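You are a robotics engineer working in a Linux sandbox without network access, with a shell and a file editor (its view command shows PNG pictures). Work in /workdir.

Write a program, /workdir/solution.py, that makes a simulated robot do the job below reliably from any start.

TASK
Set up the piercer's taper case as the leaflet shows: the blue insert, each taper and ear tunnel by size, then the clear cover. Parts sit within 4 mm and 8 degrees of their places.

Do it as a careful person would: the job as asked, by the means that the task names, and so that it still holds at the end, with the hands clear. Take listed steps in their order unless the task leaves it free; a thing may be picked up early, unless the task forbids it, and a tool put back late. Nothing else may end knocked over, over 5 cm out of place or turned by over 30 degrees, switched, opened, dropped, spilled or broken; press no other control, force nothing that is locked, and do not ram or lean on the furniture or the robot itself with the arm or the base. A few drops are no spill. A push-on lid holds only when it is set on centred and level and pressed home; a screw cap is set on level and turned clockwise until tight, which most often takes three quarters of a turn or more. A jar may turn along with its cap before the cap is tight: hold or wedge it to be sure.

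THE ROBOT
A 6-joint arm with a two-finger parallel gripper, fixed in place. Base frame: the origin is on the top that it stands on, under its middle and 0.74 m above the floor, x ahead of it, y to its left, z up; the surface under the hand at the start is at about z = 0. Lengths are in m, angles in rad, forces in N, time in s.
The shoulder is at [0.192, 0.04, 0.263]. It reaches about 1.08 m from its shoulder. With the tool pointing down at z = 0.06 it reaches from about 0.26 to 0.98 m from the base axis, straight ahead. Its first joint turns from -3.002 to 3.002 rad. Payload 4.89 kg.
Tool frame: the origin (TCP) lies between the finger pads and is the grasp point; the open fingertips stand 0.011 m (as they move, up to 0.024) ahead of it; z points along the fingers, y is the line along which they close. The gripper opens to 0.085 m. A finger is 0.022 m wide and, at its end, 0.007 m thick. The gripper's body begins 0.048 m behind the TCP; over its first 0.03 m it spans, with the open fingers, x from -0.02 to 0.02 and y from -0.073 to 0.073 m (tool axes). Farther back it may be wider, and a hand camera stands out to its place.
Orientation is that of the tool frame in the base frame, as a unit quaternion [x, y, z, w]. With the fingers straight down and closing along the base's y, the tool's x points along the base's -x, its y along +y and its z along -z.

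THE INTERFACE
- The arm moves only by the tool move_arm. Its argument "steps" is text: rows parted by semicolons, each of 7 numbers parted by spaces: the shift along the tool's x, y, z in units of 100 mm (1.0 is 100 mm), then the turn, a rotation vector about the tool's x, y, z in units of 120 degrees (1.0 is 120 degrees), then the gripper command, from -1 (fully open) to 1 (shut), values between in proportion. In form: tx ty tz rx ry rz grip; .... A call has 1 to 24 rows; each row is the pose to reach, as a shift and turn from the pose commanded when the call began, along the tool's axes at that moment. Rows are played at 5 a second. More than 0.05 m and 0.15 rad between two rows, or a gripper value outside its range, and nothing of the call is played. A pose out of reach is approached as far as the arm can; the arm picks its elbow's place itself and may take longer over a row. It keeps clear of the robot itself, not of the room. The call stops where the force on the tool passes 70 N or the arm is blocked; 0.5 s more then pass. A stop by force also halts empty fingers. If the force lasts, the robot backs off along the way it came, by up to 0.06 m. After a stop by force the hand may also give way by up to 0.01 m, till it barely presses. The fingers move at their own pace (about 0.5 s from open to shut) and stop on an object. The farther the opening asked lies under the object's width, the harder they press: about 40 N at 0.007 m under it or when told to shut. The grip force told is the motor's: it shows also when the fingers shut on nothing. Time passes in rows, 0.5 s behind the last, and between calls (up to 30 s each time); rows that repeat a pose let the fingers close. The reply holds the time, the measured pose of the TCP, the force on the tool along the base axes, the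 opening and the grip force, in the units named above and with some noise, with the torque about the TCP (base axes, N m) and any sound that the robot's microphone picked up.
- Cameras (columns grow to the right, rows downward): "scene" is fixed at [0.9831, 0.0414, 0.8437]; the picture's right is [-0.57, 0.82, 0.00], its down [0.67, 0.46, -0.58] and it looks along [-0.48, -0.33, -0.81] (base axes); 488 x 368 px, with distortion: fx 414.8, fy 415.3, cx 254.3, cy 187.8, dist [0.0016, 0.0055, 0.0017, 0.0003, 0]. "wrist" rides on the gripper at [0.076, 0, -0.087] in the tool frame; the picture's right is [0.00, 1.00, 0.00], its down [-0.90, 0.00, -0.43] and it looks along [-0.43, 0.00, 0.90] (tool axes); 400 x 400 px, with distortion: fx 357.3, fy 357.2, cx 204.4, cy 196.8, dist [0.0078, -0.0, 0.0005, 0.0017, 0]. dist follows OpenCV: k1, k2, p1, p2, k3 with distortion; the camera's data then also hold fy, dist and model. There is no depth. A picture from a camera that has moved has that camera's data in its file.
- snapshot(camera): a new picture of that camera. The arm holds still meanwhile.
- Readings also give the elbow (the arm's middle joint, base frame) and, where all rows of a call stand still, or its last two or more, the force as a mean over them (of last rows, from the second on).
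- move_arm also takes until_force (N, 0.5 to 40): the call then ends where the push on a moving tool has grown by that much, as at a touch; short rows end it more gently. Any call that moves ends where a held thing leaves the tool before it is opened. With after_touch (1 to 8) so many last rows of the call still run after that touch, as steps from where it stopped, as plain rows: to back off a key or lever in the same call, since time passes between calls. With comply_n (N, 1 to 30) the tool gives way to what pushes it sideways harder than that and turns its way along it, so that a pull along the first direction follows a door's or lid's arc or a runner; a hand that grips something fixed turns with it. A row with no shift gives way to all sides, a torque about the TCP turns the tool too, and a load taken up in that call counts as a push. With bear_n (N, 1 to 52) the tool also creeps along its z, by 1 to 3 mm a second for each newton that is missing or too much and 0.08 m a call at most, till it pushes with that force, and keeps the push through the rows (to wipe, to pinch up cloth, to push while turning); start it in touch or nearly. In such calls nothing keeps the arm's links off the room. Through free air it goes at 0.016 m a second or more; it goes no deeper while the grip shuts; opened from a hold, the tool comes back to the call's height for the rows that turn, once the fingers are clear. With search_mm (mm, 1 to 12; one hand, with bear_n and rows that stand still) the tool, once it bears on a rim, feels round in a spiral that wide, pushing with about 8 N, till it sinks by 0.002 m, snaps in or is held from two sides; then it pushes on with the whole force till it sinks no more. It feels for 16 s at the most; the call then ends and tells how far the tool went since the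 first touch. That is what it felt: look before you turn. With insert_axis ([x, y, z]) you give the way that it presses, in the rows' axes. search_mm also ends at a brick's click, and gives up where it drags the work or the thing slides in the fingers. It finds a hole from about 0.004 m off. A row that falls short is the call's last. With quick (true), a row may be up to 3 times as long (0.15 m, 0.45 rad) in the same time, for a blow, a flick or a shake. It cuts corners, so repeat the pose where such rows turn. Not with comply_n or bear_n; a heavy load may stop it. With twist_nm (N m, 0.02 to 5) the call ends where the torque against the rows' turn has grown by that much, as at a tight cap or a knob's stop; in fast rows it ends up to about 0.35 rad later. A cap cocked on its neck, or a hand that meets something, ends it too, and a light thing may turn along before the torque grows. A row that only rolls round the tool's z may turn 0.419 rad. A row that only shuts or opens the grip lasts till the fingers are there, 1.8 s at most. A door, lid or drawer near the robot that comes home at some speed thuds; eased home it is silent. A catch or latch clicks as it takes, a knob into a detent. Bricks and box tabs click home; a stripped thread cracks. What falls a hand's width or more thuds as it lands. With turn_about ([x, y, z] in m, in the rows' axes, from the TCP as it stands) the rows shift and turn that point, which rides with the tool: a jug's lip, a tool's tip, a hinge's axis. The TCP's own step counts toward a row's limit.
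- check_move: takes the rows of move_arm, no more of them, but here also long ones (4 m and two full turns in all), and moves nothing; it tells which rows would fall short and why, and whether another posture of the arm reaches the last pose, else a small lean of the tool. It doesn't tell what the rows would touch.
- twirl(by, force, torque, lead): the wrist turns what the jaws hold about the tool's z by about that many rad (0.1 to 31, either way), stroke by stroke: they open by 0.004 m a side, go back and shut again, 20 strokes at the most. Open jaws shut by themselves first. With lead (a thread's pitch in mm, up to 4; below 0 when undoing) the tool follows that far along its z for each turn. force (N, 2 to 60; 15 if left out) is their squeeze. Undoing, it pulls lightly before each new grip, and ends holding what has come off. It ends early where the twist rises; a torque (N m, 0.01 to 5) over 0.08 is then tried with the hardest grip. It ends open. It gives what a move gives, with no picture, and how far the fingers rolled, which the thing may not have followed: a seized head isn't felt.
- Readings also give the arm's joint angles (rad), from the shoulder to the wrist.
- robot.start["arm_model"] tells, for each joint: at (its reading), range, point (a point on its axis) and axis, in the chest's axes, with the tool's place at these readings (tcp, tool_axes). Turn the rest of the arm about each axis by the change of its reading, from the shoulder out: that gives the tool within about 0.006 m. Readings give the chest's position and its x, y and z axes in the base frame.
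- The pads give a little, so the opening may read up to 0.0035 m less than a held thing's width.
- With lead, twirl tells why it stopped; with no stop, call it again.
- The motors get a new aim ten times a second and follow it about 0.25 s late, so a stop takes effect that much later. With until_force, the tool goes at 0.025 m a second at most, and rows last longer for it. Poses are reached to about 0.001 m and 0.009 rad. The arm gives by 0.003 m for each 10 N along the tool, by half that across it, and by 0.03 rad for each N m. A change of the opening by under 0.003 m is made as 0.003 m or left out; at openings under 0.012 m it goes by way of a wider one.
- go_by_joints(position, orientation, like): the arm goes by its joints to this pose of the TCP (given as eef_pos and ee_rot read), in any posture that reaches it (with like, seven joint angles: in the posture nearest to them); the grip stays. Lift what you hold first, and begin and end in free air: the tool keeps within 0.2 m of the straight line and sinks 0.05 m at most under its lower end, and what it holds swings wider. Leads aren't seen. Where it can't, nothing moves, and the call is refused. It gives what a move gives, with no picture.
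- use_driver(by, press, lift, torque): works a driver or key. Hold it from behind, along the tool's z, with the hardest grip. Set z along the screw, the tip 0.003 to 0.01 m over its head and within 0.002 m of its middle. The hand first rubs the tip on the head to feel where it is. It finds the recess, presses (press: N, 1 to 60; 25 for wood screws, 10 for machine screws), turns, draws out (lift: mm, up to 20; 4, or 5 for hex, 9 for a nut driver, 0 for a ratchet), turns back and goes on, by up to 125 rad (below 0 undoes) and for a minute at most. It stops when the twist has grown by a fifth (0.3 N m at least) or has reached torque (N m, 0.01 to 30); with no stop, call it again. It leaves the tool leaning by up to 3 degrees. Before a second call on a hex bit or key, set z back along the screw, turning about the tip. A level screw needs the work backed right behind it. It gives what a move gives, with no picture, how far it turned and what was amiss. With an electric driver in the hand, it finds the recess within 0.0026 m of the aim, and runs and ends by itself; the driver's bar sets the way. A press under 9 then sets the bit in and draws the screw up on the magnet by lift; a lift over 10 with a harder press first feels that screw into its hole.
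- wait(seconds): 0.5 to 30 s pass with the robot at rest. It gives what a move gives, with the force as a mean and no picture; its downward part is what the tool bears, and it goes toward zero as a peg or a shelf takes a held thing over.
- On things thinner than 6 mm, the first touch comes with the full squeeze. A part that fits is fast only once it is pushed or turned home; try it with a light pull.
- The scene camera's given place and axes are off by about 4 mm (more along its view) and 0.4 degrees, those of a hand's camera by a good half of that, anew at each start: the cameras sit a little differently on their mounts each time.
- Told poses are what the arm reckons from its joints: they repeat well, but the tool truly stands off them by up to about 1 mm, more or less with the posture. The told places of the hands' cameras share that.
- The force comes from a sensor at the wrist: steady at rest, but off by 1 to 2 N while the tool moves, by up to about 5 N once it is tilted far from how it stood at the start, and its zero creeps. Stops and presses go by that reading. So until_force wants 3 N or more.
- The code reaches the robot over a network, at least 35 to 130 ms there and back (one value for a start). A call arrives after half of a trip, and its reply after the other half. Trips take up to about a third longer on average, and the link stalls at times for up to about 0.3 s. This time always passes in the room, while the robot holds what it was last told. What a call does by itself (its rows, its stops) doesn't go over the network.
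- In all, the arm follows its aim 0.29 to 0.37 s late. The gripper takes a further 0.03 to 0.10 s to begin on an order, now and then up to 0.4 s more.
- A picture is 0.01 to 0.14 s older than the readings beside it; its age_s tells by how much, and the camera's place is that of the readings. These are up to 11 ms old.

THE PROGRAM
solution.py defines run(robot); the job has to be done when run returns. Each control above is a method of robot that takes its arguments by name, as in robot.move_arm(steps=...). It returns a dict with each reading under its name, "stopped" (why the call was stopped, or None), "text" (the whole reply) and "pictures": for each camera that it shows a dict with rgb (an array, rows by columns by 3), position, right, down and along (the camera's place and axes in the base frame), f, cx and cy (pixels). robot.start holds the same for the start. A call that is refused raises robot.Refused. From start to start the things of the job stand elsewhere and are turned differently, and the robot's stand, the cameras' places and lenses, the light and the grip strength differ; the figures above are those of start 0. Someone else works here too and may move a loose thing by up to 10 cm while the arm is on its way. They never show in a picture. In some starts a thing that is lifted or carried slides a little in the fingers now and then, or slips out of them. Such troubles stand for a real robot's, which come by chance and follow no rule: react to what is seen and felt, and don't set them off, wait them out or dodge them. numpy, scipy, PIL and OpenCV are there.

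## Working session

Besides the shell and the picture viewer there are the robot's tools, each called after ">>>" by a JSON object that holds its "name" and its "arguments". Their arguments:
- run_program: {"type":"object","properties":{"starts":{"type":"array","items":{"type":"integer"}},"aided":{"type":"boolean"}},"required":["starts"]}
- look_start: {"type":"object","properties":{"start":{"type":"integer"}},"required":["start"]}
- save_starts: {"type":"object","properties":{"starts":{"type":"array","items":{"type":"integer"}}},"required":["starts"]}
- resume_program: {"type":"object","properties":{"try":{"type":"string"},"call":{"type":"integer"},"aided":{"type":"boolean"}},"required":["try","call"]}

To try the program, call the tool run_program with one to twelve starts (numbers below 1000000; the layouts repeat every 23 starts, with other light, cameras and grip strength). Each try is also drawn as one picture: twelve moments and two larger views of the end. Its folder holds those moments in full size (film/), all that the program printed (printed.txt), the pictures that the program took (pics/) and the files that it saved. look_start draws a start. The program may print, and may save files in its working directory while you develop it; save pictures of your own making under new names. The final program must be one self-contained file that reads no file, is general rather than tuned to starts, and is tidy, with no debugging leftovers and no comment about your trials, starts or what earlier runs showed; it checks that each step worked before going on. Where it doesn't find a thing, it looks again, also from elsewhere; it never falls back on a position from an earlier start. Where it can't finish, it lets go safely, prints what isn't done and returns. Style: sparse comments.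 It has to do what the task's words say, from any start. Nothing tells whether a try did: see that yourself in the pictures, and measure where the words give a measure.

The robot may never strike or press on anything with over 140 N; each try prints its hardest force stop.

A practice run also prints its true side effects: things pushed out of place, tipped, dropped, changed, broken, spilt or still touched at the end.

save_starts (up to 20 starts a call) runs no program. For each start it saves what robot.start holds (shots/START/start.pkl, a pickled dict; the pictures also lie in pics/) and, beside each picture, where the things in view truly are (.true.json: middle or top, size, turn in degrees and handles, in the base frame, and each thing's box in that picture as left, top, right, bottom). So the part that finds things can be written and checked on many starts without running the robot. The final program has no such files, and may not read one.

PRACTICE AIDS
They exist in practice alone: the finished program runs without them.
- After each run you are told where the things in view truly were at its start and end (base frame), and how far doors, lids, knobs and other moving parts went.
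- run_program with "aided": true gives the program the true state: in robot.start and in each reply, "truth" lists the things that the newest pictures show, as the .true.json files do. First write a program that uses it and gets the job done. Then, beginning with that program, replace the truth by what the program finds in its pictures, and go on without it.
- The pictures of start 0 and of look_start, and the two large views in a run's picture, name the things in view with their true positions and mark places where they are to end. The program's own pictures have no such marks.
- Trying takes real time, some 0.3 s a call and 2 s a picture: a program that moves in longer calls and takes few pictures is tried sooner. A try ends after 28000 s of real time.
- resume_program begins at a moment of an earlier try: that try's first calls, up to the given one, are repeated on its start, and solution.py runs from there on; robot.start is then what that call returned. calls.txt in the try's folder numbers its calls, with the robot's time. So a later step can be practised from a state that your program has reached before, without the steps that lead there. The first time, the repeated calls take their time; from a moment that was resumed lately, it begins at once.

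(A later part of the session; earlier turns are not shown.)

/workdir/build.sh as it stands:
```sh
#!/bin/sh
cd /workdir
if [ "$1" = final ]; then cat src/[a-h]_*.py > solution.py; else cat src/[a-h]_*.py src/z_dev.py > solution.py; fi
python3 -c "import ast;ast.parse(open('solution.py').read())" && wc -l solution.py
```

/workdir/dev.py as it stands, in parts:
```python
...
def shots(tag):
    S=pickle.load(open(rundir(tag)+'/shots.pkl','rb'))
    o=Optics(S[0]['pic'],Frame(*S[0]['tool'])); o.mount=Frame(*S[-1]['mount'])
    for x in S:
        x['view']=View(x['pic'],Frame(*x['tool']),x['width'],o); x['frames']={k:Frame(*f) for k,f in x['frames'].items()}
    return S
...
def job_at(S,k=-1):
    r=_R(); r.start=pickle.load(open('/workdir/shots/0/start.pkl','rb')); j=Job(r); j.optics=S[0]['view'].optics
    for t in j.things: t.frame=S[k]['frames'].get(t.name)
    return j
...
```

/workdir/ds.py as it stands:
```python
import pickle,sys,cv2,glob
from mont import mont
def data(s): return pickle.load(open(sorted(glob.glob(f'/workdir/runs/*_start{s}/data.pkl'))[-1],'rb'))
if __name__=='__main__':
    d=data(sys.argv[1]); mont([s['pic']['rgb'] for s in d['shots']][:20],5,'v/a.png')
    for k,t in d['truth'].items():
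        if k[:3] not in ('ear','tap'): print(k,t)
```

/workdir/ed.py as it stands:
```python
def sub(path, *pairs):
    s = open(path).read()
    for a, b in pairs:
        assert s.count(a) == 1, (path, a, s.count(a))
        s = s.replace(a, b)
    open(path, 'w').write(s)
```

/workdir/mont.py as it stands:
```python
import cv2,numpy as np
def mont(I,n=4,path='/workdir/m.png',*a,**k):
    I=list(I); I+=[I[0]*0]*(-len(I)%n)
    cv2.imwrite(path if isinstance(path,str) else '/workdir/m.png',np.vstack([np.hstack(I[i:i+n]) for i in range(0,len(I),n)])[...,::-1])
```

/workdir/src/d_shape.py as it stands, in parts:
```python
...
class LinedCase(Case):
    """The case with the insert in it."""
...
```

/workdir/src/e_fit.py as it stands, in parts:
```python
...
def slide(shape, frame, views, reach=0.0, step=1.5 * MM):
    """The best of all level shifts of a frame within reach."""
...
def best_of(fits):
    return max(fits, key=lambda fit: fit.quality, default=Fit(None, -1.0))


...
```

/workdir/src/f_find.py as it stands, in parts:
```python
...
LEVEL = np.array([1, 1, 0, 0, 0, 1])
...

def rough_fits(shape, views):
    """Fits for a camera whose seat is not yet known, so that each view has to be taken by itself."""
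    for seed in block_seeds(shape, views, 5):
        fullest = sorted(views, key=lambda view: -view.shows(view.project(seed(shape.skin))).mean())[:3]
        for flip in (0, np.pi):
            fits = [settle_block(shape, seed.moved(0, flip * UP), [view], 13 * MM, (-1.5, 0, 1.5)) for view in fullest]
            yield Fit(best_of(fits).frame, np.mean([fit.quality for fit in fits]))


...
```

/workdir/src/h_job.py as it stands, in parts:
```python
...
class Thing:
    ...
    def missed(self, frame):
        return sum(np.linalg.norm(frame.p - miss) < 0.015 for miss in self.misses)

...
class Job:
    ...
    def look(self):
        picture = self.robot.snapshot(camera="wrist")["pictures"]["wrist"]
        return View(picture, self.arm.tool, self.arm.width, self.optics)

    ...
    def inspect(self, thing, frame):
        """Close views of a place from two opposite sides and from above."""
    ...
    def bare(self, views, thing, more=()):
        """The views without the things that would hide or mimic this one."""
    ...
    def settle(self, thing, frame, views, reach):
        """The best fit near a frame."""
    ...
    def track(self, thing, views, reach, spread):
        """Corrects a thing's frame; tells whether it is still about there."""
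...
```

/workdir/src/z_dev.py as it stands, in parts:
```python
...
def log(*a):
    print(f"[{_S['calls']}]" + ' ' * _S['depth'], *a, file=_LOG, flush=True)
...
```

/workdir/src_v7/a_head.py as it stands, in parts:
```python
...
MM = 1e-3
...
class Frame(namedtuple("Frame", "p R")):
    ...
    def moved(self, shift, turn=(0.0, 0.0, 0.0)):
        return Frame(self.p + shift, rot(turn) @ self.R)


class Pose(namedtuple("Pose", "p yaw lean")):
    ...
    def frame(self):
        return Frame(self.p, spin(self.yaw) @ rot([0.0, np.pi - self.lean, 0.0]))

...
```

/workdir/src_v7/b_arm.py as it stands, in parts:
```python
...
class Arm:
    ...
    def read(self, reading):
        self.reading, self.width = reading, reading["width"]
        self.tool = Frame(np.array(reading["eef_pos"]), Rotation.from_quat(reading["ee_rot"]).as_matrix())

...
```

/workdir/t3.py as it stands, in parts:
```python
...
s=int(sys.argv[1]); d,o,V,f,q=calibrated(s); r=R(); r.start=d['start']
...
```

```bash
cd /workdir && sed -n 1,280p src/h_*.py
```

```text
# ---------------------------------------------------------------- the job

ATTEMPTS = 16
# From roomy to cramped: the jaws' extra opening, the least gap round the hand, and whether a shallow grip will do.
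LEEWAYS = ((11 * MM, 0.0, False), (5 * MM, -0.5 * MM, False), (5 * MM, -0.5 * MM, True), (5 * MM, -3 * MM, True))
NUDGES = np.array([[0, 0], [0, 0], [1.2, 0], [-1.2, 0], [0, 0.8], [0, -0.8], [2.4, 0], [-2.4, 0]]) * MM
# How far the leading corner is outward and above the rim, and how much higher the block is across and along from it.
TUCK = np.array([[-2, 5, 6.5, 12], [-2, -3.5, 6.5, 12], [1, -3.5, 6.5, 12], [1, -3.5, 0, 12], [0.5, -3.5, 0, 0]]) * MM


class Thing:
    """A part belongs at home in the frame of its guide; misses are places where the hand did not find it."""

    def __init__(self, name, shape, guide=None, home=None):
        self.name, self.shape, self.guide = name, shape, guide
        self.home = guide and Frame(np.array(home, float), np.eye(3))
        self.frame, self.placed, self.pressed = None, False, False
        self.attempts, self.misses = 0, []

    @property
    def goal(self):
        return self.guide.frame @ self.home

    @property
    def hull(self):
        return self.frame(self.shape.hull)

    @property
    def centre(self):
        return self.frame(self.shape.hull.mean(0))

    def covers(self, place, margin):
        return np.all(np.abs(self.frame.inv()(np.r_[place[:2], 0])[:2]) < self.shape.high[:2] + margin)

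    def missed(self, frame):
        return sum(np.linalg.norm(frame.p - miss) < 0.015 for miss in self.misses)

    def at_home(self, frame):
        own = self.goal.inv() @ frame
        if isinstance(self.shape, Cover) and own.R[0, 0] < 0:
            own = own @ standing([0, 0], 0, np.pi)
        if self.shape.round:
            return np.abs(own.p).max() < 3 * MM and tilt(own) < 0.13
        foot = self.shape.hull[:8:2]
        return np.abs(own(foot) - foot).max() < 3 * MM


class Job:
    def __init__(self, robot):
        self.robot, self.arm = robot, Arm(robot)
        self.optics = Optics(robot.start["pictures"]["wrist"], self.arm.tool)
        self.leaflet = Thing("leaflet", Leaflet())
        self.board = Thing("board", Block((160, 104, 6), WARM, 1.8))
        self.rack = Thing("rack", Rack())
        self.case = Thing("case", Case())
        self.insert = Thing("insert", Insert(), self.case, [0, INSERT_ROW, FLOOR])
        self.cover = Thing("cover", Cover(), self.case, [0, 0, FLOOR])
        self.tapers = [Thing(f"{10 + 2 * i} mm taper", Taper(i), self.insert, [x, 0, 0]) for i, x in enumerate(COLUMNS)]
        self.tunnels = [Thing(f"{10 + 2 * i} mm ear tunnel", Tunnel(i), self.case, [x, PEG_ROW, FLOOR])
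                        for i, x in enumerate(COLUMNS)]
        self.steps = [[self.insert], self.tapers, self.tunnels, [self.cover]]
        self.parts = sum(self.steps, [])
        self.things = [self.leaflet, self.board, self.rack, self.case, *self.parts]
        self.load = self.grip = self.held = self.spots = None
        self.chosen, self.shunned = [], []

    # ------------------------------------------------------------ getting about

    def known(self, but=None):
        return [thing for thing in self.things if thing.frame is not None and thing not in (but, self.load)]

    def room(self, opening, but=None, held=None):
        skins, ceiling = [thing.frame(thing.shape.skin) for thing in self.known(but)], 0.29
        if self.leaflet.frame is not None:
            blocks = [thing.hull for thing in self.things if thing.frame is not None and not thing.shape.round]
            back = np.concatenate(blocks)[:, 1].min() - 5 * MM
            wall = grid(np.arange(0, 1.3, 0.03), [back], np.arange(0, 0.8, 0.03))
            skins, ceiling = [*skins, wall], 0.128
        return Room(self.arm.kinematics, skins, ceiling, opening, held and self.load.shape, held)

    def choose(self, room, options, least, ample):
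        """Poses like those of failed attempts cost more, so that the next attempt differs."""
        def penalty(pose):
            return sum(np.linalg.norm(pose.p - bad.p) < 0.01 and abs(wrap(pose.yaw - bad.yaw)) < 0.4
                       for bad in self.shunned)

        pose = room.choose(((cost + penalty(pose), pose) for cost, pose in options), least, ample)
        self.chosen += [pose] if pose else []
        return pose

    def lift(self):
        top = self.room(self.arm.width, held=self.held).lifted(self.arm.pose)
        if top.p[2] > self.arm.tool.p[2] + 5 * MM:
            self.arm.move(top)

    def way_to(self, goal, opening=FULL_OPENING):
        """A way to above a pose, or None. An empty hand is lifted and takes the opening as it goes."""
        widest = self.arm.width if self.load else max(opening, self.arm.width)
        if not self.load and opening != self.arm.opening:
            self.lift()
            self.arm.opening = opening
        return self.room(widest, held=self.held).route(self.arm.pose, goal)

    def travel(self, goal, opening=FULL_OPENING):
        way = self.way_to(goal, opening)
        if way is None:
            raise Trouble("there is no free way")
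        self.arm.move(*way)

    # ------------------------------------------------------------ looking

    def look(self):
        picture = self.robot.snapshot(camera="wrist")["pictures"]["wrist"]
        return View(picture, self.arm.tool, self.arm.width, self.optics)

    def look_from(self, options):
        """A view from the best of the poses, as a list that is empty where none can be reached."""
        room = self.room(self.arm.width if self.load else FULL_OPENING, held=self.held)
        options = [(cost, pose) for cost, pose in options if pose.p[2] > room.lifted(pose).p[2] - 0.02]
        pose = self.choose(room, options, 0.015, 0.03)
        way = pose and self.way_to(pose)
        if not way:
            return []
        self.arm.move(*way, pose)
        view = self.look()
        return [view.without([self.arm.tool(self.held(self.load.shape.hull))]) if self.load else view]

    def survey(self, yaw=-np.pi / 2):
        xs = np.linspace(0.2, 0.95, 6)
        places = [(x, y, 0) for y, row in ((-0.36, xs), (-0.12, xs[:0:-1]), (0.08, xs[1:-1])) for x in row]
        return [view for place in places for view in self.look_from(viewpoints(place, 0.41, 0.3, yaw))]

    def inspect(self, thing, frame):
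        """Close views of a place from two opposite sides and from above."""
        target, yaw = frame(thing.shape.hull.mean(0)), self.arm.pose.yaw
        if not thing.shape.round or self.case.covers(target, 0):
            axis = self.case.frame.R[:, 1] if thing.shape.round else frame.R[:, int(thing is not self.cover)]
            yaw += wrap(2 * (heading(axis) - yaw)) / 2
        turn = -np.pi / 2 * np.sign(wrap(yaw - slack_yaw(target)))
        return [view for k, slant in enumerate((0.55, 0.16, 0.55))
                for view in self.look_from(viewpoints(target, thing.shape.viewing_height, slant, yaw + k * turn))]

    def bare(self, views, thing, more=()):
        """The views without the things that would hide or mimic this one."""
        others = [other for other in self.known(thing) if other.shape.round or other in more
                  or (other, thing, other.placed) == (self.insert, self.case, False)]
        hulls = [other.hull for other in others]
        if thing.shape.round and thing.shape.tint == self.insert.shape.tint and self.insert in self.known():
            hulls.append(self.insert.hull)
        if thing is self.tunnels[-1] and self.rack.frame is not None:
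            hulls += [self.rack.frame(cup + thing.shape.hull + 4 * MM * UP) for cup in Rack.cups]
        return [view.without(hulls) for view in views]

    # ------------------------------------------------------------ finding

    def floors(self, thing, place):
        """The heights on which a thing may rest at a place."""
        if thing.shape.round:
            under = [self.board, self.rack, self.case, self.insert, self.cover]
        else:
            under = [self.case] if thing.guide else []
        under = [other for other in under if other.frame is not None and other.covers(place, 0.012)]
        floors = [FLOOR if other is self.case else other.frame(other.shape.high)[2] for other in under]
        if self.rack in under and thing.attempts > 1:
            floors.append(Rack.brim)
        return floors if any(other.covers(place, -0.015) for other in under) else [0.0, *floors]

    def settle(self, thing, frame, views, reach):
        """The best fit near a frame."""
        shape, place = thing.shape, frame(thing.shape.hull.mean(0))
        floors = self.floors(thing, place)
        if shape.round:
            return settle_round(shape, frame(shape.middle * UP), views, floors, reach, tilt(frame) > 1)
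        flips = (0, np.pi) if thing is self.insert and not thing.placed else (0,)
        seeds = [standing(place, floor, heading(frame.R[:, 0]) + flip) for floor in floors for flip in flips]
        fit = best_of(settle_block(shape, seed, views, reach, (-1.5, 0, 1.5)) for seed in seeds)
        if thing.guide and not thing.placed and len(views) > 1:
            free = refine(shape, fit.frame, facing(views, shape, fit.frame), [3] * 6, reaches=(4, 4, 3, 2, 1.5, 1.5))
            rise = (free.frame(shape.hull) - fit.frame(shape.hull))[:, 2].max()
            return free if rise > 3 * MM and free.quality > fit.quality else fit
        return fit

    def search(self, thing, views, wary=True):
        """Fits of a thing anywhere in the views, the likeliest first."""
        shape = thing.shape
        pale = not shape.tint.pure and thing is not self.case
        mimics = [self.leaflet] + [self.insert, self.case] * (wary and pale)
        mimics += [self.board] * (thing is self.rack) + [self.rack] * (wary and thing is self.tunnels[-1])
        views = [view.without([corners(*STAND)]) for view in self.bare(views, thing, mimics)]
        if not shape.round:
            fits = [self.settle(thing, seed, views, 6 * MM) for seed in block_seeds(shape, views, 3)]
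            yield from sorted(fits, key=lambda fit: -fit.quality)
            return
        before_wall = (CHART_PLACES - self.leaflet.frame.p[:2]) @ self.leaflet.frame.R[:2, 1] < 0
        area = before_wall & (np.linalg.norm(CHART_PLACES, axis=2) < 1.12) & (CHART_PLACES[..., 0] > 0.05)
        fits = []
        for lying in (False, True):
            reach = (20 if lying and isinstance(shape, Taper) else 6) * MM
            fits += [settle_round(shape, place, views, self.floors(thing, place), reach, lying)
                     for place in round_seeds(shape, views, lying, area)]
            fits.sort(key=lambda fit: -fit.quality)
            while fits and fits[0].quality > shape.plain * (0.5 if lying else 1):
                best = fits[0]
                yield best
                fits = [fit for fit in fits if fit.frame and np.linalg.norm(fit.frame.p - best.frame.p) > 0.015]

    def guesses(self, thing, seen):
        """Where a thing may be: where it was, then close by, then anywhere."""
        if thing.frame is not None:
            centre = thing.centre * [1, 1, 0]
            yield thing.frame
            seen = seen + [view for yaw in (0, 2.1, 4.2) for view in
                           self.look_from(viewpoints(centre, 0.36, 0.35, slack_yaw(centre) - 2.1 + yaw))]
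        for wary, yaw in ((True, None), (True, -np.pi / 2), (False, 0.0)):
            seen = seen if yaw is None else self.survey(yaw)
            for fit in islice(self.search(thing, seen, wary), 4):
                if fit.quality > 0.5 * thing.shape.plain:
                    yield fit.frame

    def locate(self, thing, seen=()):
        def trust(fit):
            return fit.quality - 0.1 * thing.missed(fit.frame)

        fits = []
        for guess in self.guesses(thing, list(seen)):
            fit = self.settle(thing, guess, self.bare(self.inspect(thing, guess), thing), 9 * MM)
            if fit.quality > 0.65 * thing.shape.plain:
                fits.append(fit)
                if trust(fit) > thing.shape.plain:
                    break
        if not fits:
            raise Lost(f"the {thing.name} was not found")
        self.update(thing, max(fits, key=trust).frame)

    def update(self, thing, frame):
        """Notes a thing's frame; the case and what is in it go together."""
        group = [other for other in self.known() if other.placed or other is self.case]
        if thing in (self.case, self.insert) and thing in group:
            change = frame @ thing.frame.inv()
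            for other in group:
                other.frame = change @ other.frame
        thing.frame = frame

    def take_stock(self):
        for yaw in (-np.pi / 2, 0.0, -np.pi / 4):
            views = self.survey(yaw)
            self.leaflet.frame = next(self.search(self.leaflet, views)).frame
            if self.calibrate(views):
                break
        else:
            raise Trouble("the case was not found")
        rounds = sorted(self.tapers + self.tunnels, key=lambda thing: (thing.shape.steel, thing in self.tapers))
        for thing in (self.leaflet, self.insert, self.board, self.rack, self.cover, *rounds):
            fit = next(self.search(thing, views), best_of([]))
            thing.frame = fit.frame if fit.quality > 0.5 * thing.shape.plain else None
        for thing in self.parts:
            if thing.frame is None or thing.shape.steel:
                self.locate(thing, views)
        if self.rack.frame is not None:
            self.rack.shape.add_cups(self.rack.frame.inv()([taper.frame.p for taper in self.tapers]))
        outline = cv2.convexHull(np.float32([thing.centre[:2] for thing in self.parts]))
        self.spots = np.array([spot for spot in grid(np.arange(0.3, 0.9, 0.02), np.arange(-0.4, 0.2, 0.02))
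                               if cv2.pointPolygonTest(outline, spot, True) > -0.03])

    def calibrate(self, survey):
        """Finds the case, and by it the camera's seat; tells whether that worked."""
        survey = [view.without([self.leaflet.hull, corners(*STAND)]) for view in survey]
        guesses = sorted(rough_fits(self.case.shape, survey), key=lambda fit: -fit.quality)[:3]
        place, views = guesses[0].frame.p, []
        for turn, z in ((-2.4, 0.15), (-0.8, 0.15), (0.8, 0.15), (2.4, 0.15), (2.4, 0.125)):
            views += self.look_from((abs(off), Pose(place + z * UP, slack_yaw(place) + turn + off, 0))
                                    for off in (0, -0.3, 0.3))
        if len(views) < 3:
            return False
        fit, mount = max((calibrate(self.case.shape, guess.frame, views) for guess in guesses),
                         key=lambda result: result[0].quality)
        if fit.quality > 0.45:
            self.case.frame, self.optics.mount = fit.frame, mount
        return fit.quality > 0.45
```

```bash
cd /workdir && sed -n 281,560p src/h_*.py; cat src/z_dev.py
```

```text
    # ------------------------------------------------------------ handling

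    def track(self, thing, views, reach, spread):
        """Corrects a thing's frame; tells whether it is still about there."""
        views = self.bare(views, thing)
        turns = np.radians([0, -1.5, 1.5] if reach > 5 * MM else [0])
        rough = best_of(slide(thing.shape, thing.frame.moved(0, turn * UP), views, reach, MM) for turn in turns)
        fit = refine(thing.shape, rough.frame, views, spread, reaches=(3, 2, 1.5, 1.5))
        if fit.quality > max(thing.shape.faint, 0.3):
            self.update(thing, fit.frame)
        return fit.quality > thing.shape.faint

    def verify(self, thing):
        views = self.look_from(viewpoints(thing.centre, thing.shape.viewing_height, 0.4, self.arm.pose.yaw))
        if not self.track(thing, views, 3 * MM, LEVEL):
            self.locate(thing)

    def plan_grasp(self, part):
        """The thing's width between the jaws, their opening, and the pose."""
        shape = part.shape

        def wrist_cost(pose):
            if shape.round:
                return 0.05 * abs(unwound(pose).yaw - self.arm.pose.yaw)
            return 0.3 * abs(winding(setting(shape, pose.frame.inv() @ part.frame, part.goal, pose.yaw)))

        for margin, least, shallow in LEEWAYS:
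            ways = list(grips(shape, part.frame, shallow))
            first = part.attempts % len(ways) if self.shunned else 0
            for width, options in ways[first:] + ways[:first]:
                options = [(cost + wrist_cost(pose), pose) for cost, pose in options]
                grasp = self.choose(self.room(width + margin, but=part), options, least, 0.008)
                if grasp:
                    return width, width + margin, grasp
        raise Trouble(f"there is no room for the fingers at the {part.name}")

    def pick(self, part):
        shape, before = part.shape, part.frame
        width, opening, grasp = self.plan_grasp(part)
        above = grasp.shifted((part.hull[:, 2].max() - grasp.p[2] + 0.045) * UP)
        self.travel(grasp, opening)
        self.arm.approach(above)
        seen = self.track(part, [self.look()], 3 * MM, LEVEL * (1.5, 1.5, 0, 0, 0, 0 if shape.round else 0.5))
        if not seen and not (shape.round and part.missed(before)):
            part.misses.append(before.p)
            raise Trouble(f"the {part.name} is no longer where it was")
        grasp = grasp.shifted(part.frame(shape.middle * UP) - before(shape.middle * UP))
        grasp = grasp._replace(yaw=grasp.yaw + (0 if shape.round else rotvec(part.frame.R @ before.R.T)[2]))
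        self.arm.approach(grasp._replace(p=np.r_[grasp.p[:2], above.p[2] - 0.015]))
        self.arm.approach(grasp, (5 if shape.round else 2.5) * MM)
        self.arm.grip()
        self.load, part.pressed = part, False
        self.held = self.grip = gripped(shape, self.arm.tool.inv() @ part.frame)
        if not (0.4 * width if isinstance(shape, Taper) else width - 4.5 * MM) < self.arm.width < width + 2.5 * MM:
            part.misses.append(part.frame.p)
            self.release()
            raise Trouble(f"the {part.name} was not gripped")

    @property
    def gripping(self):
        return self.load is not None and self.arm.width > 4 * MM

    def release(self):
        """Opens the fingers and rises; a load that has slipped out is taken to be under them."""
        part, frame = self.load, self.arm.tool @ self.held
        part.frame = frame if self.gripping else standing(frame.p, 0, heading(frame.R[:, 0]))
        self.load = self.held = None
        self.arm.set_opening(max(self.arm.width, 0.008) + 0.006)
        self.lift()

    def check_hold(self, view):
        """Corrects how a block sits in the fingers. Of a small part one view tells that it slid, but not where to."""
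        shape, tool = self.load.shape, self.arm.tool
        frame = tool @ self.grip
        if shape.round:
            across_view = unit(np.cross(frame(shape.middle * UP) - view.camera.p, tool.R[:, 1]))
            shifts = np.outer(np.r_[-8:8.1:0.4], across_view)
        else:
            shifts = grid(np.r_[-8:9], [0], np.r_[-6:11]) @ tool.R.T
        same, *others = (slide(shape, frame.moved(shift * MM), [view]) for shift in [np.zeros(3), *shifts])
        slid = best_of(others)
        fit = slid if slid.quality > max(same.quality + 0.1, 0.2) else same
        if not shape.round:
            self.held = tool.inv() @ fit.frame
        elif np.linalg.norm(fit.frame.p - frame.p) > 2.5 * MM:
            raise Trouble(f"the {self.load.name} slid in the fingers")

    def sight(self, part, reach, spread):
        """Looks at the load and its seat together; tells whether the seat is still about there."""
        view = self.look()
        self.check_hold(view)
        if part is not self.cover:
            view = view.without([self.arm.tool(self.held(part.shape.hull))])
        return self.track(part.guide, [view], reach, spread)

    def seat(self, yaw, height=0.0):
        return setting(self.load.shape, self.held, self.load.goal, yaw).shifted(height * UP)

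    def bring(self, part):
        """Carries a part to above its seat, and gives the yaw to set it in with."""
        shape = part.shape
        for _ in range(3):
            liked = heading(part.goal.R[:, 0]) + (np.pi / 2 if isinstance(shape, Tunnel) else np.pi)
            poses = [self.seat(liked + turn) for turn in np.arange(0, 2 * np.pi, np.pi / 36 if shape.round else np.pi)]
            options = [(abs(wrap(pose.yaw - liked) if shape.round else winding(pose)), pose) for pose in poses]
            pose = self.choose(self.room(shape.width + 0.006), options, -2 * MM, 0.008)
            if pose is None:
                raise Trouble(f"there is no room for the fingers at the place of the {part.name}")
            self.travel(pose)
            if self.sight(part, 8 * MM, 2 * LEVEL):
                return pose.yaw
            self.locate(self.case)
        raise Trouble("the case keeps moving")

    def tuck(self, seat):
        """Dips a block in by one corner, slides that corner home and levels the block. One with play is slid
        so much farther, which may take the case along; gives the seat that it is then over."""
        shape, block = self.load.shape, seat.frame @ self.held
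        corner = block(shape.high * [1, 1, 0])
        for outward, height, across, along in TUCK:
            turn = rot(block.R @ [-across / shape.size[1], along / shape.size[0], 0])
            shift = block.R @ [outward + np.sign(outward) * shape.play, outward, shape.depth + height]
            self.arm.glide(Frame(corner + shift + turn @ (seat.p - corner), turn @ seat.frame.R), until_force=10)
        return seat.shifted(shape.play * block.R[:, 0])

    def lower(self, seat):
        """Sets the load in; tells whether it went home."""
        shape = self.load.shape
        self.arm.feel(seat.shifted((shape.depth + 0.005) * UP), 6, 0.004)
        if not shape.round:
            seat = self.tuck(seat)
        if self.arm.feel(seat, 4) > 0.6 * shape.depth + 0.5 * MM:
            return False
        return shape.round or self.press_home(seat)

    def press_home(self, seat):
        part = self.load
        part.pressed = self.arm.press(seat, part.shape.push) < 0.25 * part.shape.depth
        return part.pressed

    def place(self, part):
        yaw = self.bring(part)
        for nudge in NUDGES:
            self.arm.approach(self.seat(yaw, part.shape.depth + 0.035))
            if not self.sight(part, 2 * MM, LEVEL * (1, 1, 0, 0, 0, 0.3)):
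                raise Trouble("the case is no longer where it was")
            if self.lower(self.seat(yaw).shifted(spin(yaw)[:, :2] @ nudge)):
                self.release()
                return
        raise Trouble(f"the {part.name} does not go in")

    def set_down(self):
        """Empties the hand; a load is put on a free spot."""
        if self.gripping:
            shape = self.load.shape
            if self.arm.slipped:
                self.held = self.grip.moved(-0.05 * self.arm.tool.R[2])
            room = self.room(shape.width + 0.012, held=self.grip)
            gaps = room.tree.query(np.c_[self.spots, np.zeros(len(self.spots))])[0]
            costs = 20 * np.maximum(0, shape.hull[:, 0].max() + 0.07 - gaps)
            costs += np.linalg.norm(self.spots - self.arm.tool.p[:2], axis=1)
            costs += 3 * np.abs(np.hypot(*self.spots.T) - 0.6)
            spots = [(costs[i], self.spots[i]) for i in np.argsort(costs)[:40:3]]
            pose = self.choose(room, set_downs(shape, self.grip, spots), 0.0, 0.02)
            if pose is None:
                raise Trouble(f"there is no room to put the {self.load.name} down")
            self.travel(pose)
            self.arm.feel(pose.shifted(-2 * MM * UP), 4)
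        if self.load:
            self.release()

    def seated(self, part, views):
        """Tells whether the views show a part in its place."""
        self.track(part.guide, views, 3 * MM, 2 * LEVEL)
        views = facing(self.bare(views, part), part.shape, part.goal)
        if part.shape.round:
            fit = refine(part.shape, part.goal, views, (1, 1, 0.5, 3, 3, 3), reaches=(3, 2, 1.5))
        else:
            fit = self.settle(part, part.goal, views, 3 * MM)
        part.placed = fit.quality > part.shape.dim and part.at_home(fit.frame)
        if part.placed:
            part.frame = fit.frame
        if part.placed and part is self.insert:
            self.case.shape = LinedCase()
        return part.placed

    def confirm(self, part):
        return self.seated(part, self.inspect(part, part.goal))

    def already_in(self, part):
        return part.at_home(part.frame) and (part.shape.round or part.pressed) and self.confirm(part)

    def install(self, part):
        """One attempt; a part that does not stand upright is only stood up by it."""
        if self.already_in(part):
            return
        self.locate(part)
        if self.already_in(part):
            return
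        if part is not self.cover:
            self.verify(self.cover)
        self.pick(part)
        if tilt(part.frame) > 0.2:
            self.set_down()
            return
        if part.shape.round or not part.at_home(part.frame):
            self.place(part)
        else:
            self.press_home(self.arm.pose)
            self.release()
        if not self.confirm(part):
            raise Trouble(f"the {part.name} does not stay in its place")

    def review(self):
        """Looks the filled case over; tells whether all parts are in their places."""
        self.locate(self.case)
        yaw = heading(self.case.frame.R[:, 1])
        views = [view for x in (-0.07, 0, 0.07)
                 for view in self.look_from(viewpoints(self.case.frame([x, 0, 0]), 0.24, 0.4, yaw))]
        return all([self.seated(part, views) or self.confirm(part) for part in self.parts[1:-1]])

    def work(self):
        self.take_stock()
        while not self.cover.placed:
            wanting = next(step for step in self.steps if not all(part.placed for part in step))
            part = min(wanting, key=lambda part: (part.placed, part.attempts // 4))
            if part.attempts >= ATTEMPTS:
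                raise Trouble(f"the {part.name} could not be put in")
            part.attempts += 1
            self.chosen = []
            try:
                self.set_down()
                if part is not self.cover or self.review():
                    self.install(part)
                self.shunned = []
            except Trouble as trouble:
                print(f"Trying again, as {trouble}.")
                part.attempts += 4 * isinstance(trouble, Lost)
                self.shunned += self.chosen

    def withdraw(self):
        """Leaves the hand empty and clear of everything."""
        try:
            self.set_down()
        except Trouble:
            if self.gripping:
                self.arm.feel(self.arm.pose.shifted(-self.arm.tool.p[2] * UP), 4)
            if self.load:
                self.release()
        self.arm.move(self.arm.pose.raised(0.2))


def run(robot):
    job = Job(robot)
    for stage in (job.work, job.withdraw):
        try:
            stage()
        except Exception as trouble:
            print(f"Stopped: {trouble}.")
    wanting = [part.name for part in job.parts if not part.placed]
    print("Not in place: " + ", ".join(wanting) if wanting else "The case is set up.")


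# ======== dev logging
import pickle as _pk, time as _time, functools as _ft, traceback as _tb
_LOG = open('log.txt', 'w')
np.set_printoptions(precision=1, suppress=True, linewidth=200)
_S = dict(calls=0, truth={}, job=None, depth=0, shots=[])
def log(*a):
    print(f"[{_S['calls']}]" + ' ' * _S['depth'], *a, file=_LOG, flush=True)
def _key(t):
    n = t['name']; w = round(t['size'][0] * 1000)
    return {'taper': f'{w-2} mm taper', 'ear tunnel': f'{w-4} mm ear tunnel', 'taper case': 'case', 'taper insert': 'insert', 'case cover': 'cover', 'drip board': 'board', 'drying rack': 'rack'}.get(n, n)
def _note(r):
    for t in r.get('truth', []) or []:
        k = _key(t); old = _S['truth'].get(k)
        if old and any(w in k for w in ('taper','tunnel','case','cover','rack','board','insert','leaflet')) and np.linalg.norm(np.subtract(old['centre'], t['centre'])) > 0.0025 and not (_S['job'] and _S['job'].load and _S['job'].load.name == k):
            log('TRUTH', k, 'moved', old['centre'], '->', t['centre'], 'tilt', t['tilt'])
        _S['truth'][k] = t
class _Robot:
    def __init__(s, r): s.r = r; s.start = r.start; s.Refused = r.Refused; _note(r.start)
    def __getattr__(s, n):
        def f(**k):
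            _S['calls'] += 1; r = getattr(s.r, n)(**k); _note(r); _S['forces'] = _S.get('forces', [])[-3:] + [r.get('contact_force')]
            if n == 'snapshot':
                j = _S['job']
                _S['shots'].append(dict(call=_S['calls'], pic=r['pictures'][k['camera']], tool=tuple(j.arm.tool), width=j.arm.width, mount=tuple(j.optics.mount), truth=dict(_S['truth']), stack=[x.name for x in _tb.extract_stack()][-8:-1],
                    grip=j.load and tuple(j.grip), placed=[t.name for t in j.things if t.placed], opening=j.arm.opening, spots=j.spots, load=j.load and j.load.name, held=j.load and tuple(j.held), frames={t.name: tuple(t.frame) for t in j.things if t.frame is not None}))
            elif n == 'check_move':
                if 'fall short' in r['text']: log('CHECK', r['text'][:200])
            elif r.get('stopped') and 'as much as was asked' in r['stopped']: pass
            elif r.get('stopped') or 'out of reach' in r['text'] or not r['text'].startswith('time'):
                log('STOP', r.get('stopped'), '|', [l for l in r['text'].split('\n') if 'reach' in l], 'F', r.get('contact_force'), 'T', r.get('wrist_torque'))
            if 'sound' in r['text'] or 'heard' in r['text']: log('SOUND', [l for l in r['text'].split('\n') if 'sound' in l or 'heard' in l])
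            return r
        return f
def _fr(thing, f):
    if f is None: return 'None'
    sh = thing.shape; top = sh.length if sh.round else sh.hull[:, 2].max(); c = f(top / 2 * UP)
    s = f"({c[0]*1e3:.1f},{c[1]*1e3:.1f},{c[2]*1e3:.1f}) " + (f"tilt {np.degrees(tilt(f)):.0f}" if sh.round else f"yaw {np.degrees(heading(f.R[:,0])):.1f} tilt {np.degrees(tilt(f)):.1f}")
    t = _S['truth'].get(thing.name)
    if t: s += f" err {(c - t['centre'])*1e3} true " + (f"tilt {t['tilt']}" if sh.round else f"yaw {t['yaw']} tilt {t['tilt']}")
    return s
def _po(p): return f"({p.p[0]*1e3:.1f},{p.p[1]*1e3:.1f},{p.p[2]*1e3:.1f}) yaw {np.degrees(p.yaw):.0f} lean {np.degrees(p.lean):.0f}"
def _wrap(cls, name, after=None, enter=False):
    if not hasattr(cls, name): return
    old = getattr(cls, name)
    def new(self, *a, **k):
        if enter: log(name, *[x.name for x in a if isinstance(x, Thing)], f"t={_S['job'].arm.reading['time']} cpu={_time.process_time():.0f}"); _S['depth'] += 1
        try: r = old(self, *a, **k)
        except Trouble as e:
            if not getattr(e, 'told', 0): e.told = 1; log('TROUBLE in', name, ':', e, f"w {_S['job'].arm.width*1e3:.1f} at", _S['job'].arm.tool.p * 1e3)
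            raise
        finally:
            if enter: _S['depth'] -= 1
        if after: after(self, r, *a, **k)
        return r
    setattr(cls, name, new)
for _n in ('install', 'take_stock', 'review', 'pick', 'place', 'survey'): _wrap(Job, _n, None, True)
_wrap(Job, 'set_down')
_wrap(Job, 'way_to', lambda j, r, *a: (j.load or not r) and log('way', r and (len(r), f'level {j.room(j.arm.width, held=j.held).height(r[-1])*1e3:.0f}')))
_wrap(Job, 'locate', lambda j, r, t, *a: log('located', t.name, _fr(t, t.frame)))
_wrap(Job, 'settle', lambda j, r, t, *a: t.guide and log(' settle', t.name, f'q {r.quality:.2f}', _fr(t, r.frame)))
_wrap(Job, 'calibrate', lambda j, r, s: log('calibrated', r, j.optics.mount.p * 1e3, _fr(j.case, j.case.frame)))
_wrap(Job, 'tuck', lambda j, r, s: log('tucked', j.arm.reading['contact_force'], j.arm.reading['wrist_torque']))
_wrap(Job, 'release', lambda j, r: log('released'))
_wrap(Job, 'seated', lambda j, r, t, *a: log('seated', t.name, r, f"q {_S['fit'].quality:.2f}", _fr(t, t.frame), 'off', (t.goal.inv() @ t.frame).p * 1e3))
_wrap(Job, 'choose', lambda j, r, room, o, least, ample: least < 0.01 and (log('chose', _po(r), f'gap {room.hand_gap(r)*1e3:.1f}') if r else log('chose nothing')))
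_wrap(Arm, 'press', lambda a, r, p, f: log('press', f, f'{r*1e3:.1f}', _S['forces'][-2:]))
_wrap(Arm, 'feel', lambda a, r, pose, f, *x, **k: (f < 5 or r > .0015) and log('feel', f, 'off', (a.tool.p - pose.p) * 1e3, 'mrad', rotvec(pose.frame.R.T @ a.tool.R) * 1e3, 'F', a.reading['contact_force'], 'T', a.reading['wrist_torque']))
_wrap(Arm, 'set_opening', lambda a, r, o: log(f'opening {o*1e3:.1f} -> {a.width*1e3:.1f}', a.reading['grasp_force']))
_refine = refine
def refine(*a, **k):
    _S['fit'] = _refine(*a, **k); return _S['fit']
def _held(j): return f"{j.held.p*1e3} lean {np.degrees(upright_lean(j.load.shape, j.held)):.1f}"
_wrap(Job, 'track', lambda j, r, t, *a: log('track', t.name, r, f"q {_S['fit'].quality:.2f}", _fr(t, t.frame)))
_wrap(Job, 'check_hold', lambda j, r, *a: log('hold', f"slid {(j.held.p - j.grip.p)[2]*1e3:.1f}", _held(j), f'w {j.arm.width*1e3:.1f}', _fr(j.load, j.arm.tool @ j.held)))
_search = Job.search
def _s(self, thing, *a, **k):
    for fit in _search(self, thing, *a, **k):
        log('search', thing.name, f'q {fit.quality:.2f}', _fr(thing, fit.frame), f'cpu={_time.process_time():.0f}'); yield fit
Job.search = _s
_work = Job.work
def _w(self):
    try: _work(self)
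    except Exception: log('Error', _tb.format_exc()); raise
Job.work = _w
_init = Job.__init__
def _i(self, robot): _S['job'] = self; _init(self, robot)
Job.__init__ = _i
_run = run
def run(robot):
    try: (_resumed if '_resumed' in globals() else _run)(_Robot(robot))
    except BaseException:
        log(_tb.format_exc()); raise
    finally:
        log('end', _S['job'].arm.reading['time'], f'cpu={_time.process_time():.0f}'); _pk.dump(_S['shots'], open('shots.pkl', 'wb'))
```

```bash
cd /workdir && cat t44.py && cat dev.py && cat rep.py && cat ed.py && ls runs | tail -30
```

```text
from dev import *
import re
R={}
for d in sorted(glob.glob(f'runs/{sys.argv[1]}_*/log.txt')):
    txt=open(d).read(); X=shots(d.split('/')[1])
    for name in ('insert','cover'):
      for kind,pat in (('pick',r'\] +pick %s.*?\[(\d+)\] +track %s True'%(name,name)),('locate',r'\[(\d+)\] +located %s'%name)):
        m=re.search(pat,txt,re.S)
        if not m: continue
        k=[i for i,x in enumerate(X) if x['call']<=int(m.group(1))][-1]
        j=job_at(X,k); t=getattr(j,name); V=j.bare([x['view'] for x in X[k-(2 if kind=='locate' else 0):k+1]],t)
        f=refine(t.shape,slide(t.shape,tframe(X[k]['truth'][name],t.shape),V,4*MM).frame,V,LEVEL*1.5)
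        xs=np.r_[-100:101:2]; q=np.array([slide(t.shape,f.frame.moved(x*MM*f.frame.R[:,0]),V).quality for x in xs])
        R.setdefault((name,kind),[]).append([f.quality,q[np.abs(xs)>8].max(),q[np.abs(xs)>50].max(),np.median(q[np.abs(xs)>50])])
for k,r in R.items():
    r=np.array(r); print(k,len(r),'mean',r.mean(0),'min',r.min(0),'max',r.max(0),'least margin',(r[:,0]-r[:,1]).min().round(2))
import pickle,glob,sys,time,numpy as np,cv2
from mont import mont
from ds import data
import os
for f in ('a_head','b_arm','c_view','d_shape','e_fit','f_find','g_plan','h_job'):
    if os.path.exists(f'/workdir/src/{f}.py'): exec(compile(open(f'/workdir/src/{f}.py').read(),f'/workdir/src/{f}.py','exec'))
np.set_printoptions(precision=2,suppress=True,linewidth=200)
S=(46,47,50,51,55,58,61,62,64,66)
def tool_of(r): return Frame(np.array(r['eef_pos']),Rotation.from_quat(r['ee_rot']).as_matrix())
def load(s,d=None):
    d=d or data(s); sh=d['shots']
    o=Optics(sh[0]['pic'],tool_of(sh[0]['reading'])); V={}
    for x in sh: V.setdefault(x['tag'],[]).append(View(x['pic'],tool_of(x['reading']),x['reading']['width'],o))
    return d,o,V
def gray(a,lo,hi): return cv2.cvtColor(np.clip((a-lo)/(hi-lo)*255,0,255).astype(np.uint8),cv2.COLOR_GRAY2RGB)
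def level(x,y,z,yaw): return Frame(np.array([x,y,z],float),spin(yaw))
def tframe(t,shape):
    c=np.array(t['centre']); yaw=np.radians(t['yaw'])
    if not shape.round: return level(c[0],c[1],max(0,c[2]-t['size'][2]/2) if c[2]-t['size'][2]/2>.002 else 0,yaw)
    R=spin(yaw)@rot([0,np.radians(t['tilt']),0]); return Frame(c-R[:,2]*shape.length/2,R)
def overlay(view,items,centre=None,half=None,out=400):
    if centre is None: c=np.array([199.5,199.5]); half=200
    else: c=view.project(centre)
    k=out/(2*half); M=np.array([[k,0,out/2-k*c[0]],[0,k,out/2-k*c[1]]])
    im=cv2.warpAffine(view.rgb,M,(out,out),flags=cv2.INTER_CUBIC)
    for shape,frame in items:
        tr=Trace(shape,frame,view)
        for p,kd,sh in zip(tr.pixels,tr.kinds,tr.shown):
            q=M@np.r_[p,1]
            if sh: cv2.circle(im,tuple(int(v*16) for v in q),18,[(255,255,0),(0,255,0),(255,0,0),(0,255,255),(255,0,255)][kd],-1,cv2.LINE_AA,4)
    return im
def ortho(view,frame,z,w,h,res):
    u=(np.arange(int(w/res))+.5)*res-w/2; v=h/2-(np.arange(int(h/res))+.5)*res
    U,Vv=np.meshgrid(u,v); uv=view.project(frame(np.stack([U,Vv,0*U+z],-1)))
    return cv2.remap(view.rgb/(view.optics.cast*view.level).astype(np.float32),uv.astype(np.float32),None,cv2.INTER_CUBIC),view.shows(uv)
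def calibrated(s,fresh=False):
    d,o,V=load(s); C=Case(); f=tframe(d['truth']['taper case'],C); v=V['taper case']
    if os.path.exists(f'cache/{s}.pkl') and not fresh:
        m,f,q=pickle.load(open(f'cache/{s}.pkl','rb')); o.mount=Frame(*m); f=Frame(*f)
    else:
        f,q=calibrate(C,f,v); pickle.dump((tuple(o.mount),tuple(f),q),open(f'cache/{s}.pkl','wb'))
    return d,o,V,f,q
def rundir(tag): return sorted(glob.glob(f'/workdir/runs/*{tag}'))[-1]
def shots(tag):
    S=pickle.load(open(rundir(tag)+'/shots.pkl','rb'))
    o=Optics(S[0]['pic'],Frame(*S[0]['tool'])); o.mount=Frame(*S[-1]['mount'])
    for x in S:
        x['view']=View(x['pic'],Frame(*x['tool']),x['width'],o); x['frames']={k:Frame(*f) for k,f in x['frames'].items()}
    return S
class _R: pass
def job_at(S,k=-1):
    r=_R(); r.start=pickle.load(open('/workdir/shots/0/start.pkl','rb')); j=Job(r); j.optics=S[0]['view'].optics
    for t in j.things: t.frame=S[k]['frames'].get(t.name)
    return j
def key(t):
    n = t['name']; w = round(t['size'][0] * 1000)
    return {'taper': f'{w-2} mm taper', 'ear tunnel': f'{w-4} mm ear tunnel', 'taper case': 'case', 'taper insert': 'insert', 'case cover': 'cover', 'drip board': 'board', 'drying rack': 'rack'}.get(n, n)
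# usage: rep.py NNN : trouble lines of a batch
import sys,glob,re
for d in sorted(glob.glob(f'/workdir/runs/{sys.argv[1]}_*')):
    L=open(d+'/log.txt').read().split('\n'); cur=''; out=[]
    for l in L:
        m=re.search(r'install (.*) t=',l)
        if m: cur=m.group(1)
        if re.search(r'TROUBLE|way None|Error|STOP (?!.*left the tool)',l): out.append(f'   {cur}: '+re.sub(r' +',' ',l)[:150])
    print(d.split('/')[-1],[l for l in L if '] end' in l],[re.search(r'press \S+ (\S+)',l).group(1) for l in L if ' press ' in l]); print('\n'.join(out[:int(sys.argv[2]) if len(sys.argv)>2 else 8]))
def sub(path, *pairs):
    s = open(path).read()
    for a, b in pairs:
        assert s.count(a) == 1, (path, a, s.count(a))
        s = s.replace(a, b)
    open(path, 'w').write(s)
031_start127
031_start130
032_start127
033_start127
034_start127
035_start127
036_start139
036_start140
036_start141
036_start142
036_start143
036_start144
036_start145
036_start146
036_start147
036_start148
036_start149
036_start150
037_start151
037_start152
037_start153
037_start154
037_start155
037_start156
037_start157
037_start158
037_start159
037_start160
037_start161
037_start162
```

```bash
cd /workdir && python3 - <<'E'
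from ed import sub
sub('src/f_find.py',('''def rough_fits(shape, views):''','''def displaced(shape, frame, views):
    """A block that was moved along its length still fits in part where it was, but better elsewhere."""
    if shape.round:
        return False
    same, *others = (slide(shape, frame.moved(x * MM * frame.R[:, 0]), views) for x in np.r_[0, -110:-8:2, 10:111:2])
    return best_of(others).quality > same.quality + 0.05


def rough_fits(shape, views):'''))
sub('src/h_job.py',('''            fit = self.settle(thing, guess, self.bare(self.inspect(thing, guess), thing), 9 * MM)
            if fit.quality > 0.65 * thing.shape.plain:
''','''            views = self.bare(self.inspect(thing, guess), thing)
            fit = self.settle(thing, guess, views, 9 * MM)
            if fit.quality > 0.65 * thing.shape.plain and not displaced(thing.shape, fit.frame, views):
'''),('''        seen = self.track(part, [self.look()], 3 * MM, LEVEL * (1.5, 1.5, 0, 0, 0, 0 if shape.round else 0.5))
        if not seen and not (shape.round and part.missed(before)):
''','''        views = [self.look()]
        seen = self.track(part, views, 3 * MM, LEVEL * (1.5, 1.5, 0, 0, 0, 0 if shape.round else 0.5))
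        if not (seen or shape.round and part.missed(before)) or displaced(shape, part.frame, self.bare(views, part)):
'''))
E
cat > t45.py <<'E'
from dev import *
import re
R={}
for d in sorted(sum((glob.glob(f'runs/{a}_*/log.txt') for a in sys.argv[1:]),[])):
    txt=open(d).read(); X=shots(d.split('/')[1])
    for name in ('insert','cover','case'):
      for kind,pat in (('pick',r'\] +pick %s.*?\[(\d+)\] +track %s True'%(name,name)),('locate',r'\[(\d+)\] +located %s'%name)):
        for m in re.finditer(pat,txt,re.S):
            k=[i for i,x in enumerate(X) if x['call']<=int(m.group(1))][-1]
            j=job_at(X,k); t=getattr(j,name)
            for th in j.things: th.placed=th.name in X[k]['placed']
            if j.insert.placed: j.case.shape=LinedCase()
            V=j.bare([x['view'] for x in X[k-(2 if kind=='locate' else 0):k+1]],t)
            fr=X[min(k+1,len(X)-1)]['frames'].get(name)
            if fr is None or X[min(k+1,len(X)-1)]['load']==name and kind=='locate': continue
            f=slide(t.shape,fr,V)
            xs=np.r_[-110:-8:2,10:111:2]; q=np.array([slide(t.shape,fr.moved(x*MM*fr.R[:,0]),V).quality for x in xs])
            R.setdefault((name,kind),[]).append([f.quality,q.max()])
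            if f.quality-q.max()<0.05: print(d,name,kind,m.group(1),f.quality,q.max(),xs[q.argmax()])
for k,r in R.items():
    r=np.array(r); print(k,len(r),'mean',r.mean(0),'min',r.min(0),'max',r.max(0),'least margin',(r[:,0]-r[:,1]).min().round(2))
E
time python3 t45.py 036 037
```

```text
runs/036_start146/log.txt cover pick 521 0.036965587864751404 0.14590650891500806 -102
('insert', 'pick') 24 mean [0.9  0.68] min [0.84 0.63] max [0.91 0.73] least margin 0.18
('insert', 'locate') 25 mean [0.91 0.76] min [0.87 0.65] max [0.94 0.81] least margin 0.1
('cover', 'pick') 24 mean [0.55 0.42] min [0.04 0.15] max [0.7  0.54] least margin -0.11
('cover', 'locate') 25 mean [0.67 0.46] min [0.57 0.4 ] max [0.73 0.49] least margin 0.17
('case', 'locate') 24 mean [0.78 0.54] min [0.69 0.47] max [0.85 0.61] least margin 0.2
real	0m47.161s
user	0m45.376s
sys	0m1.450s
```

```bash
cd /workdir && rm -rf src_v8 && cp -r src src_v8 && ./build.sh && awk 'length>120' src/[a-h]_*.py | head
```

```text
1697 solution.py
```

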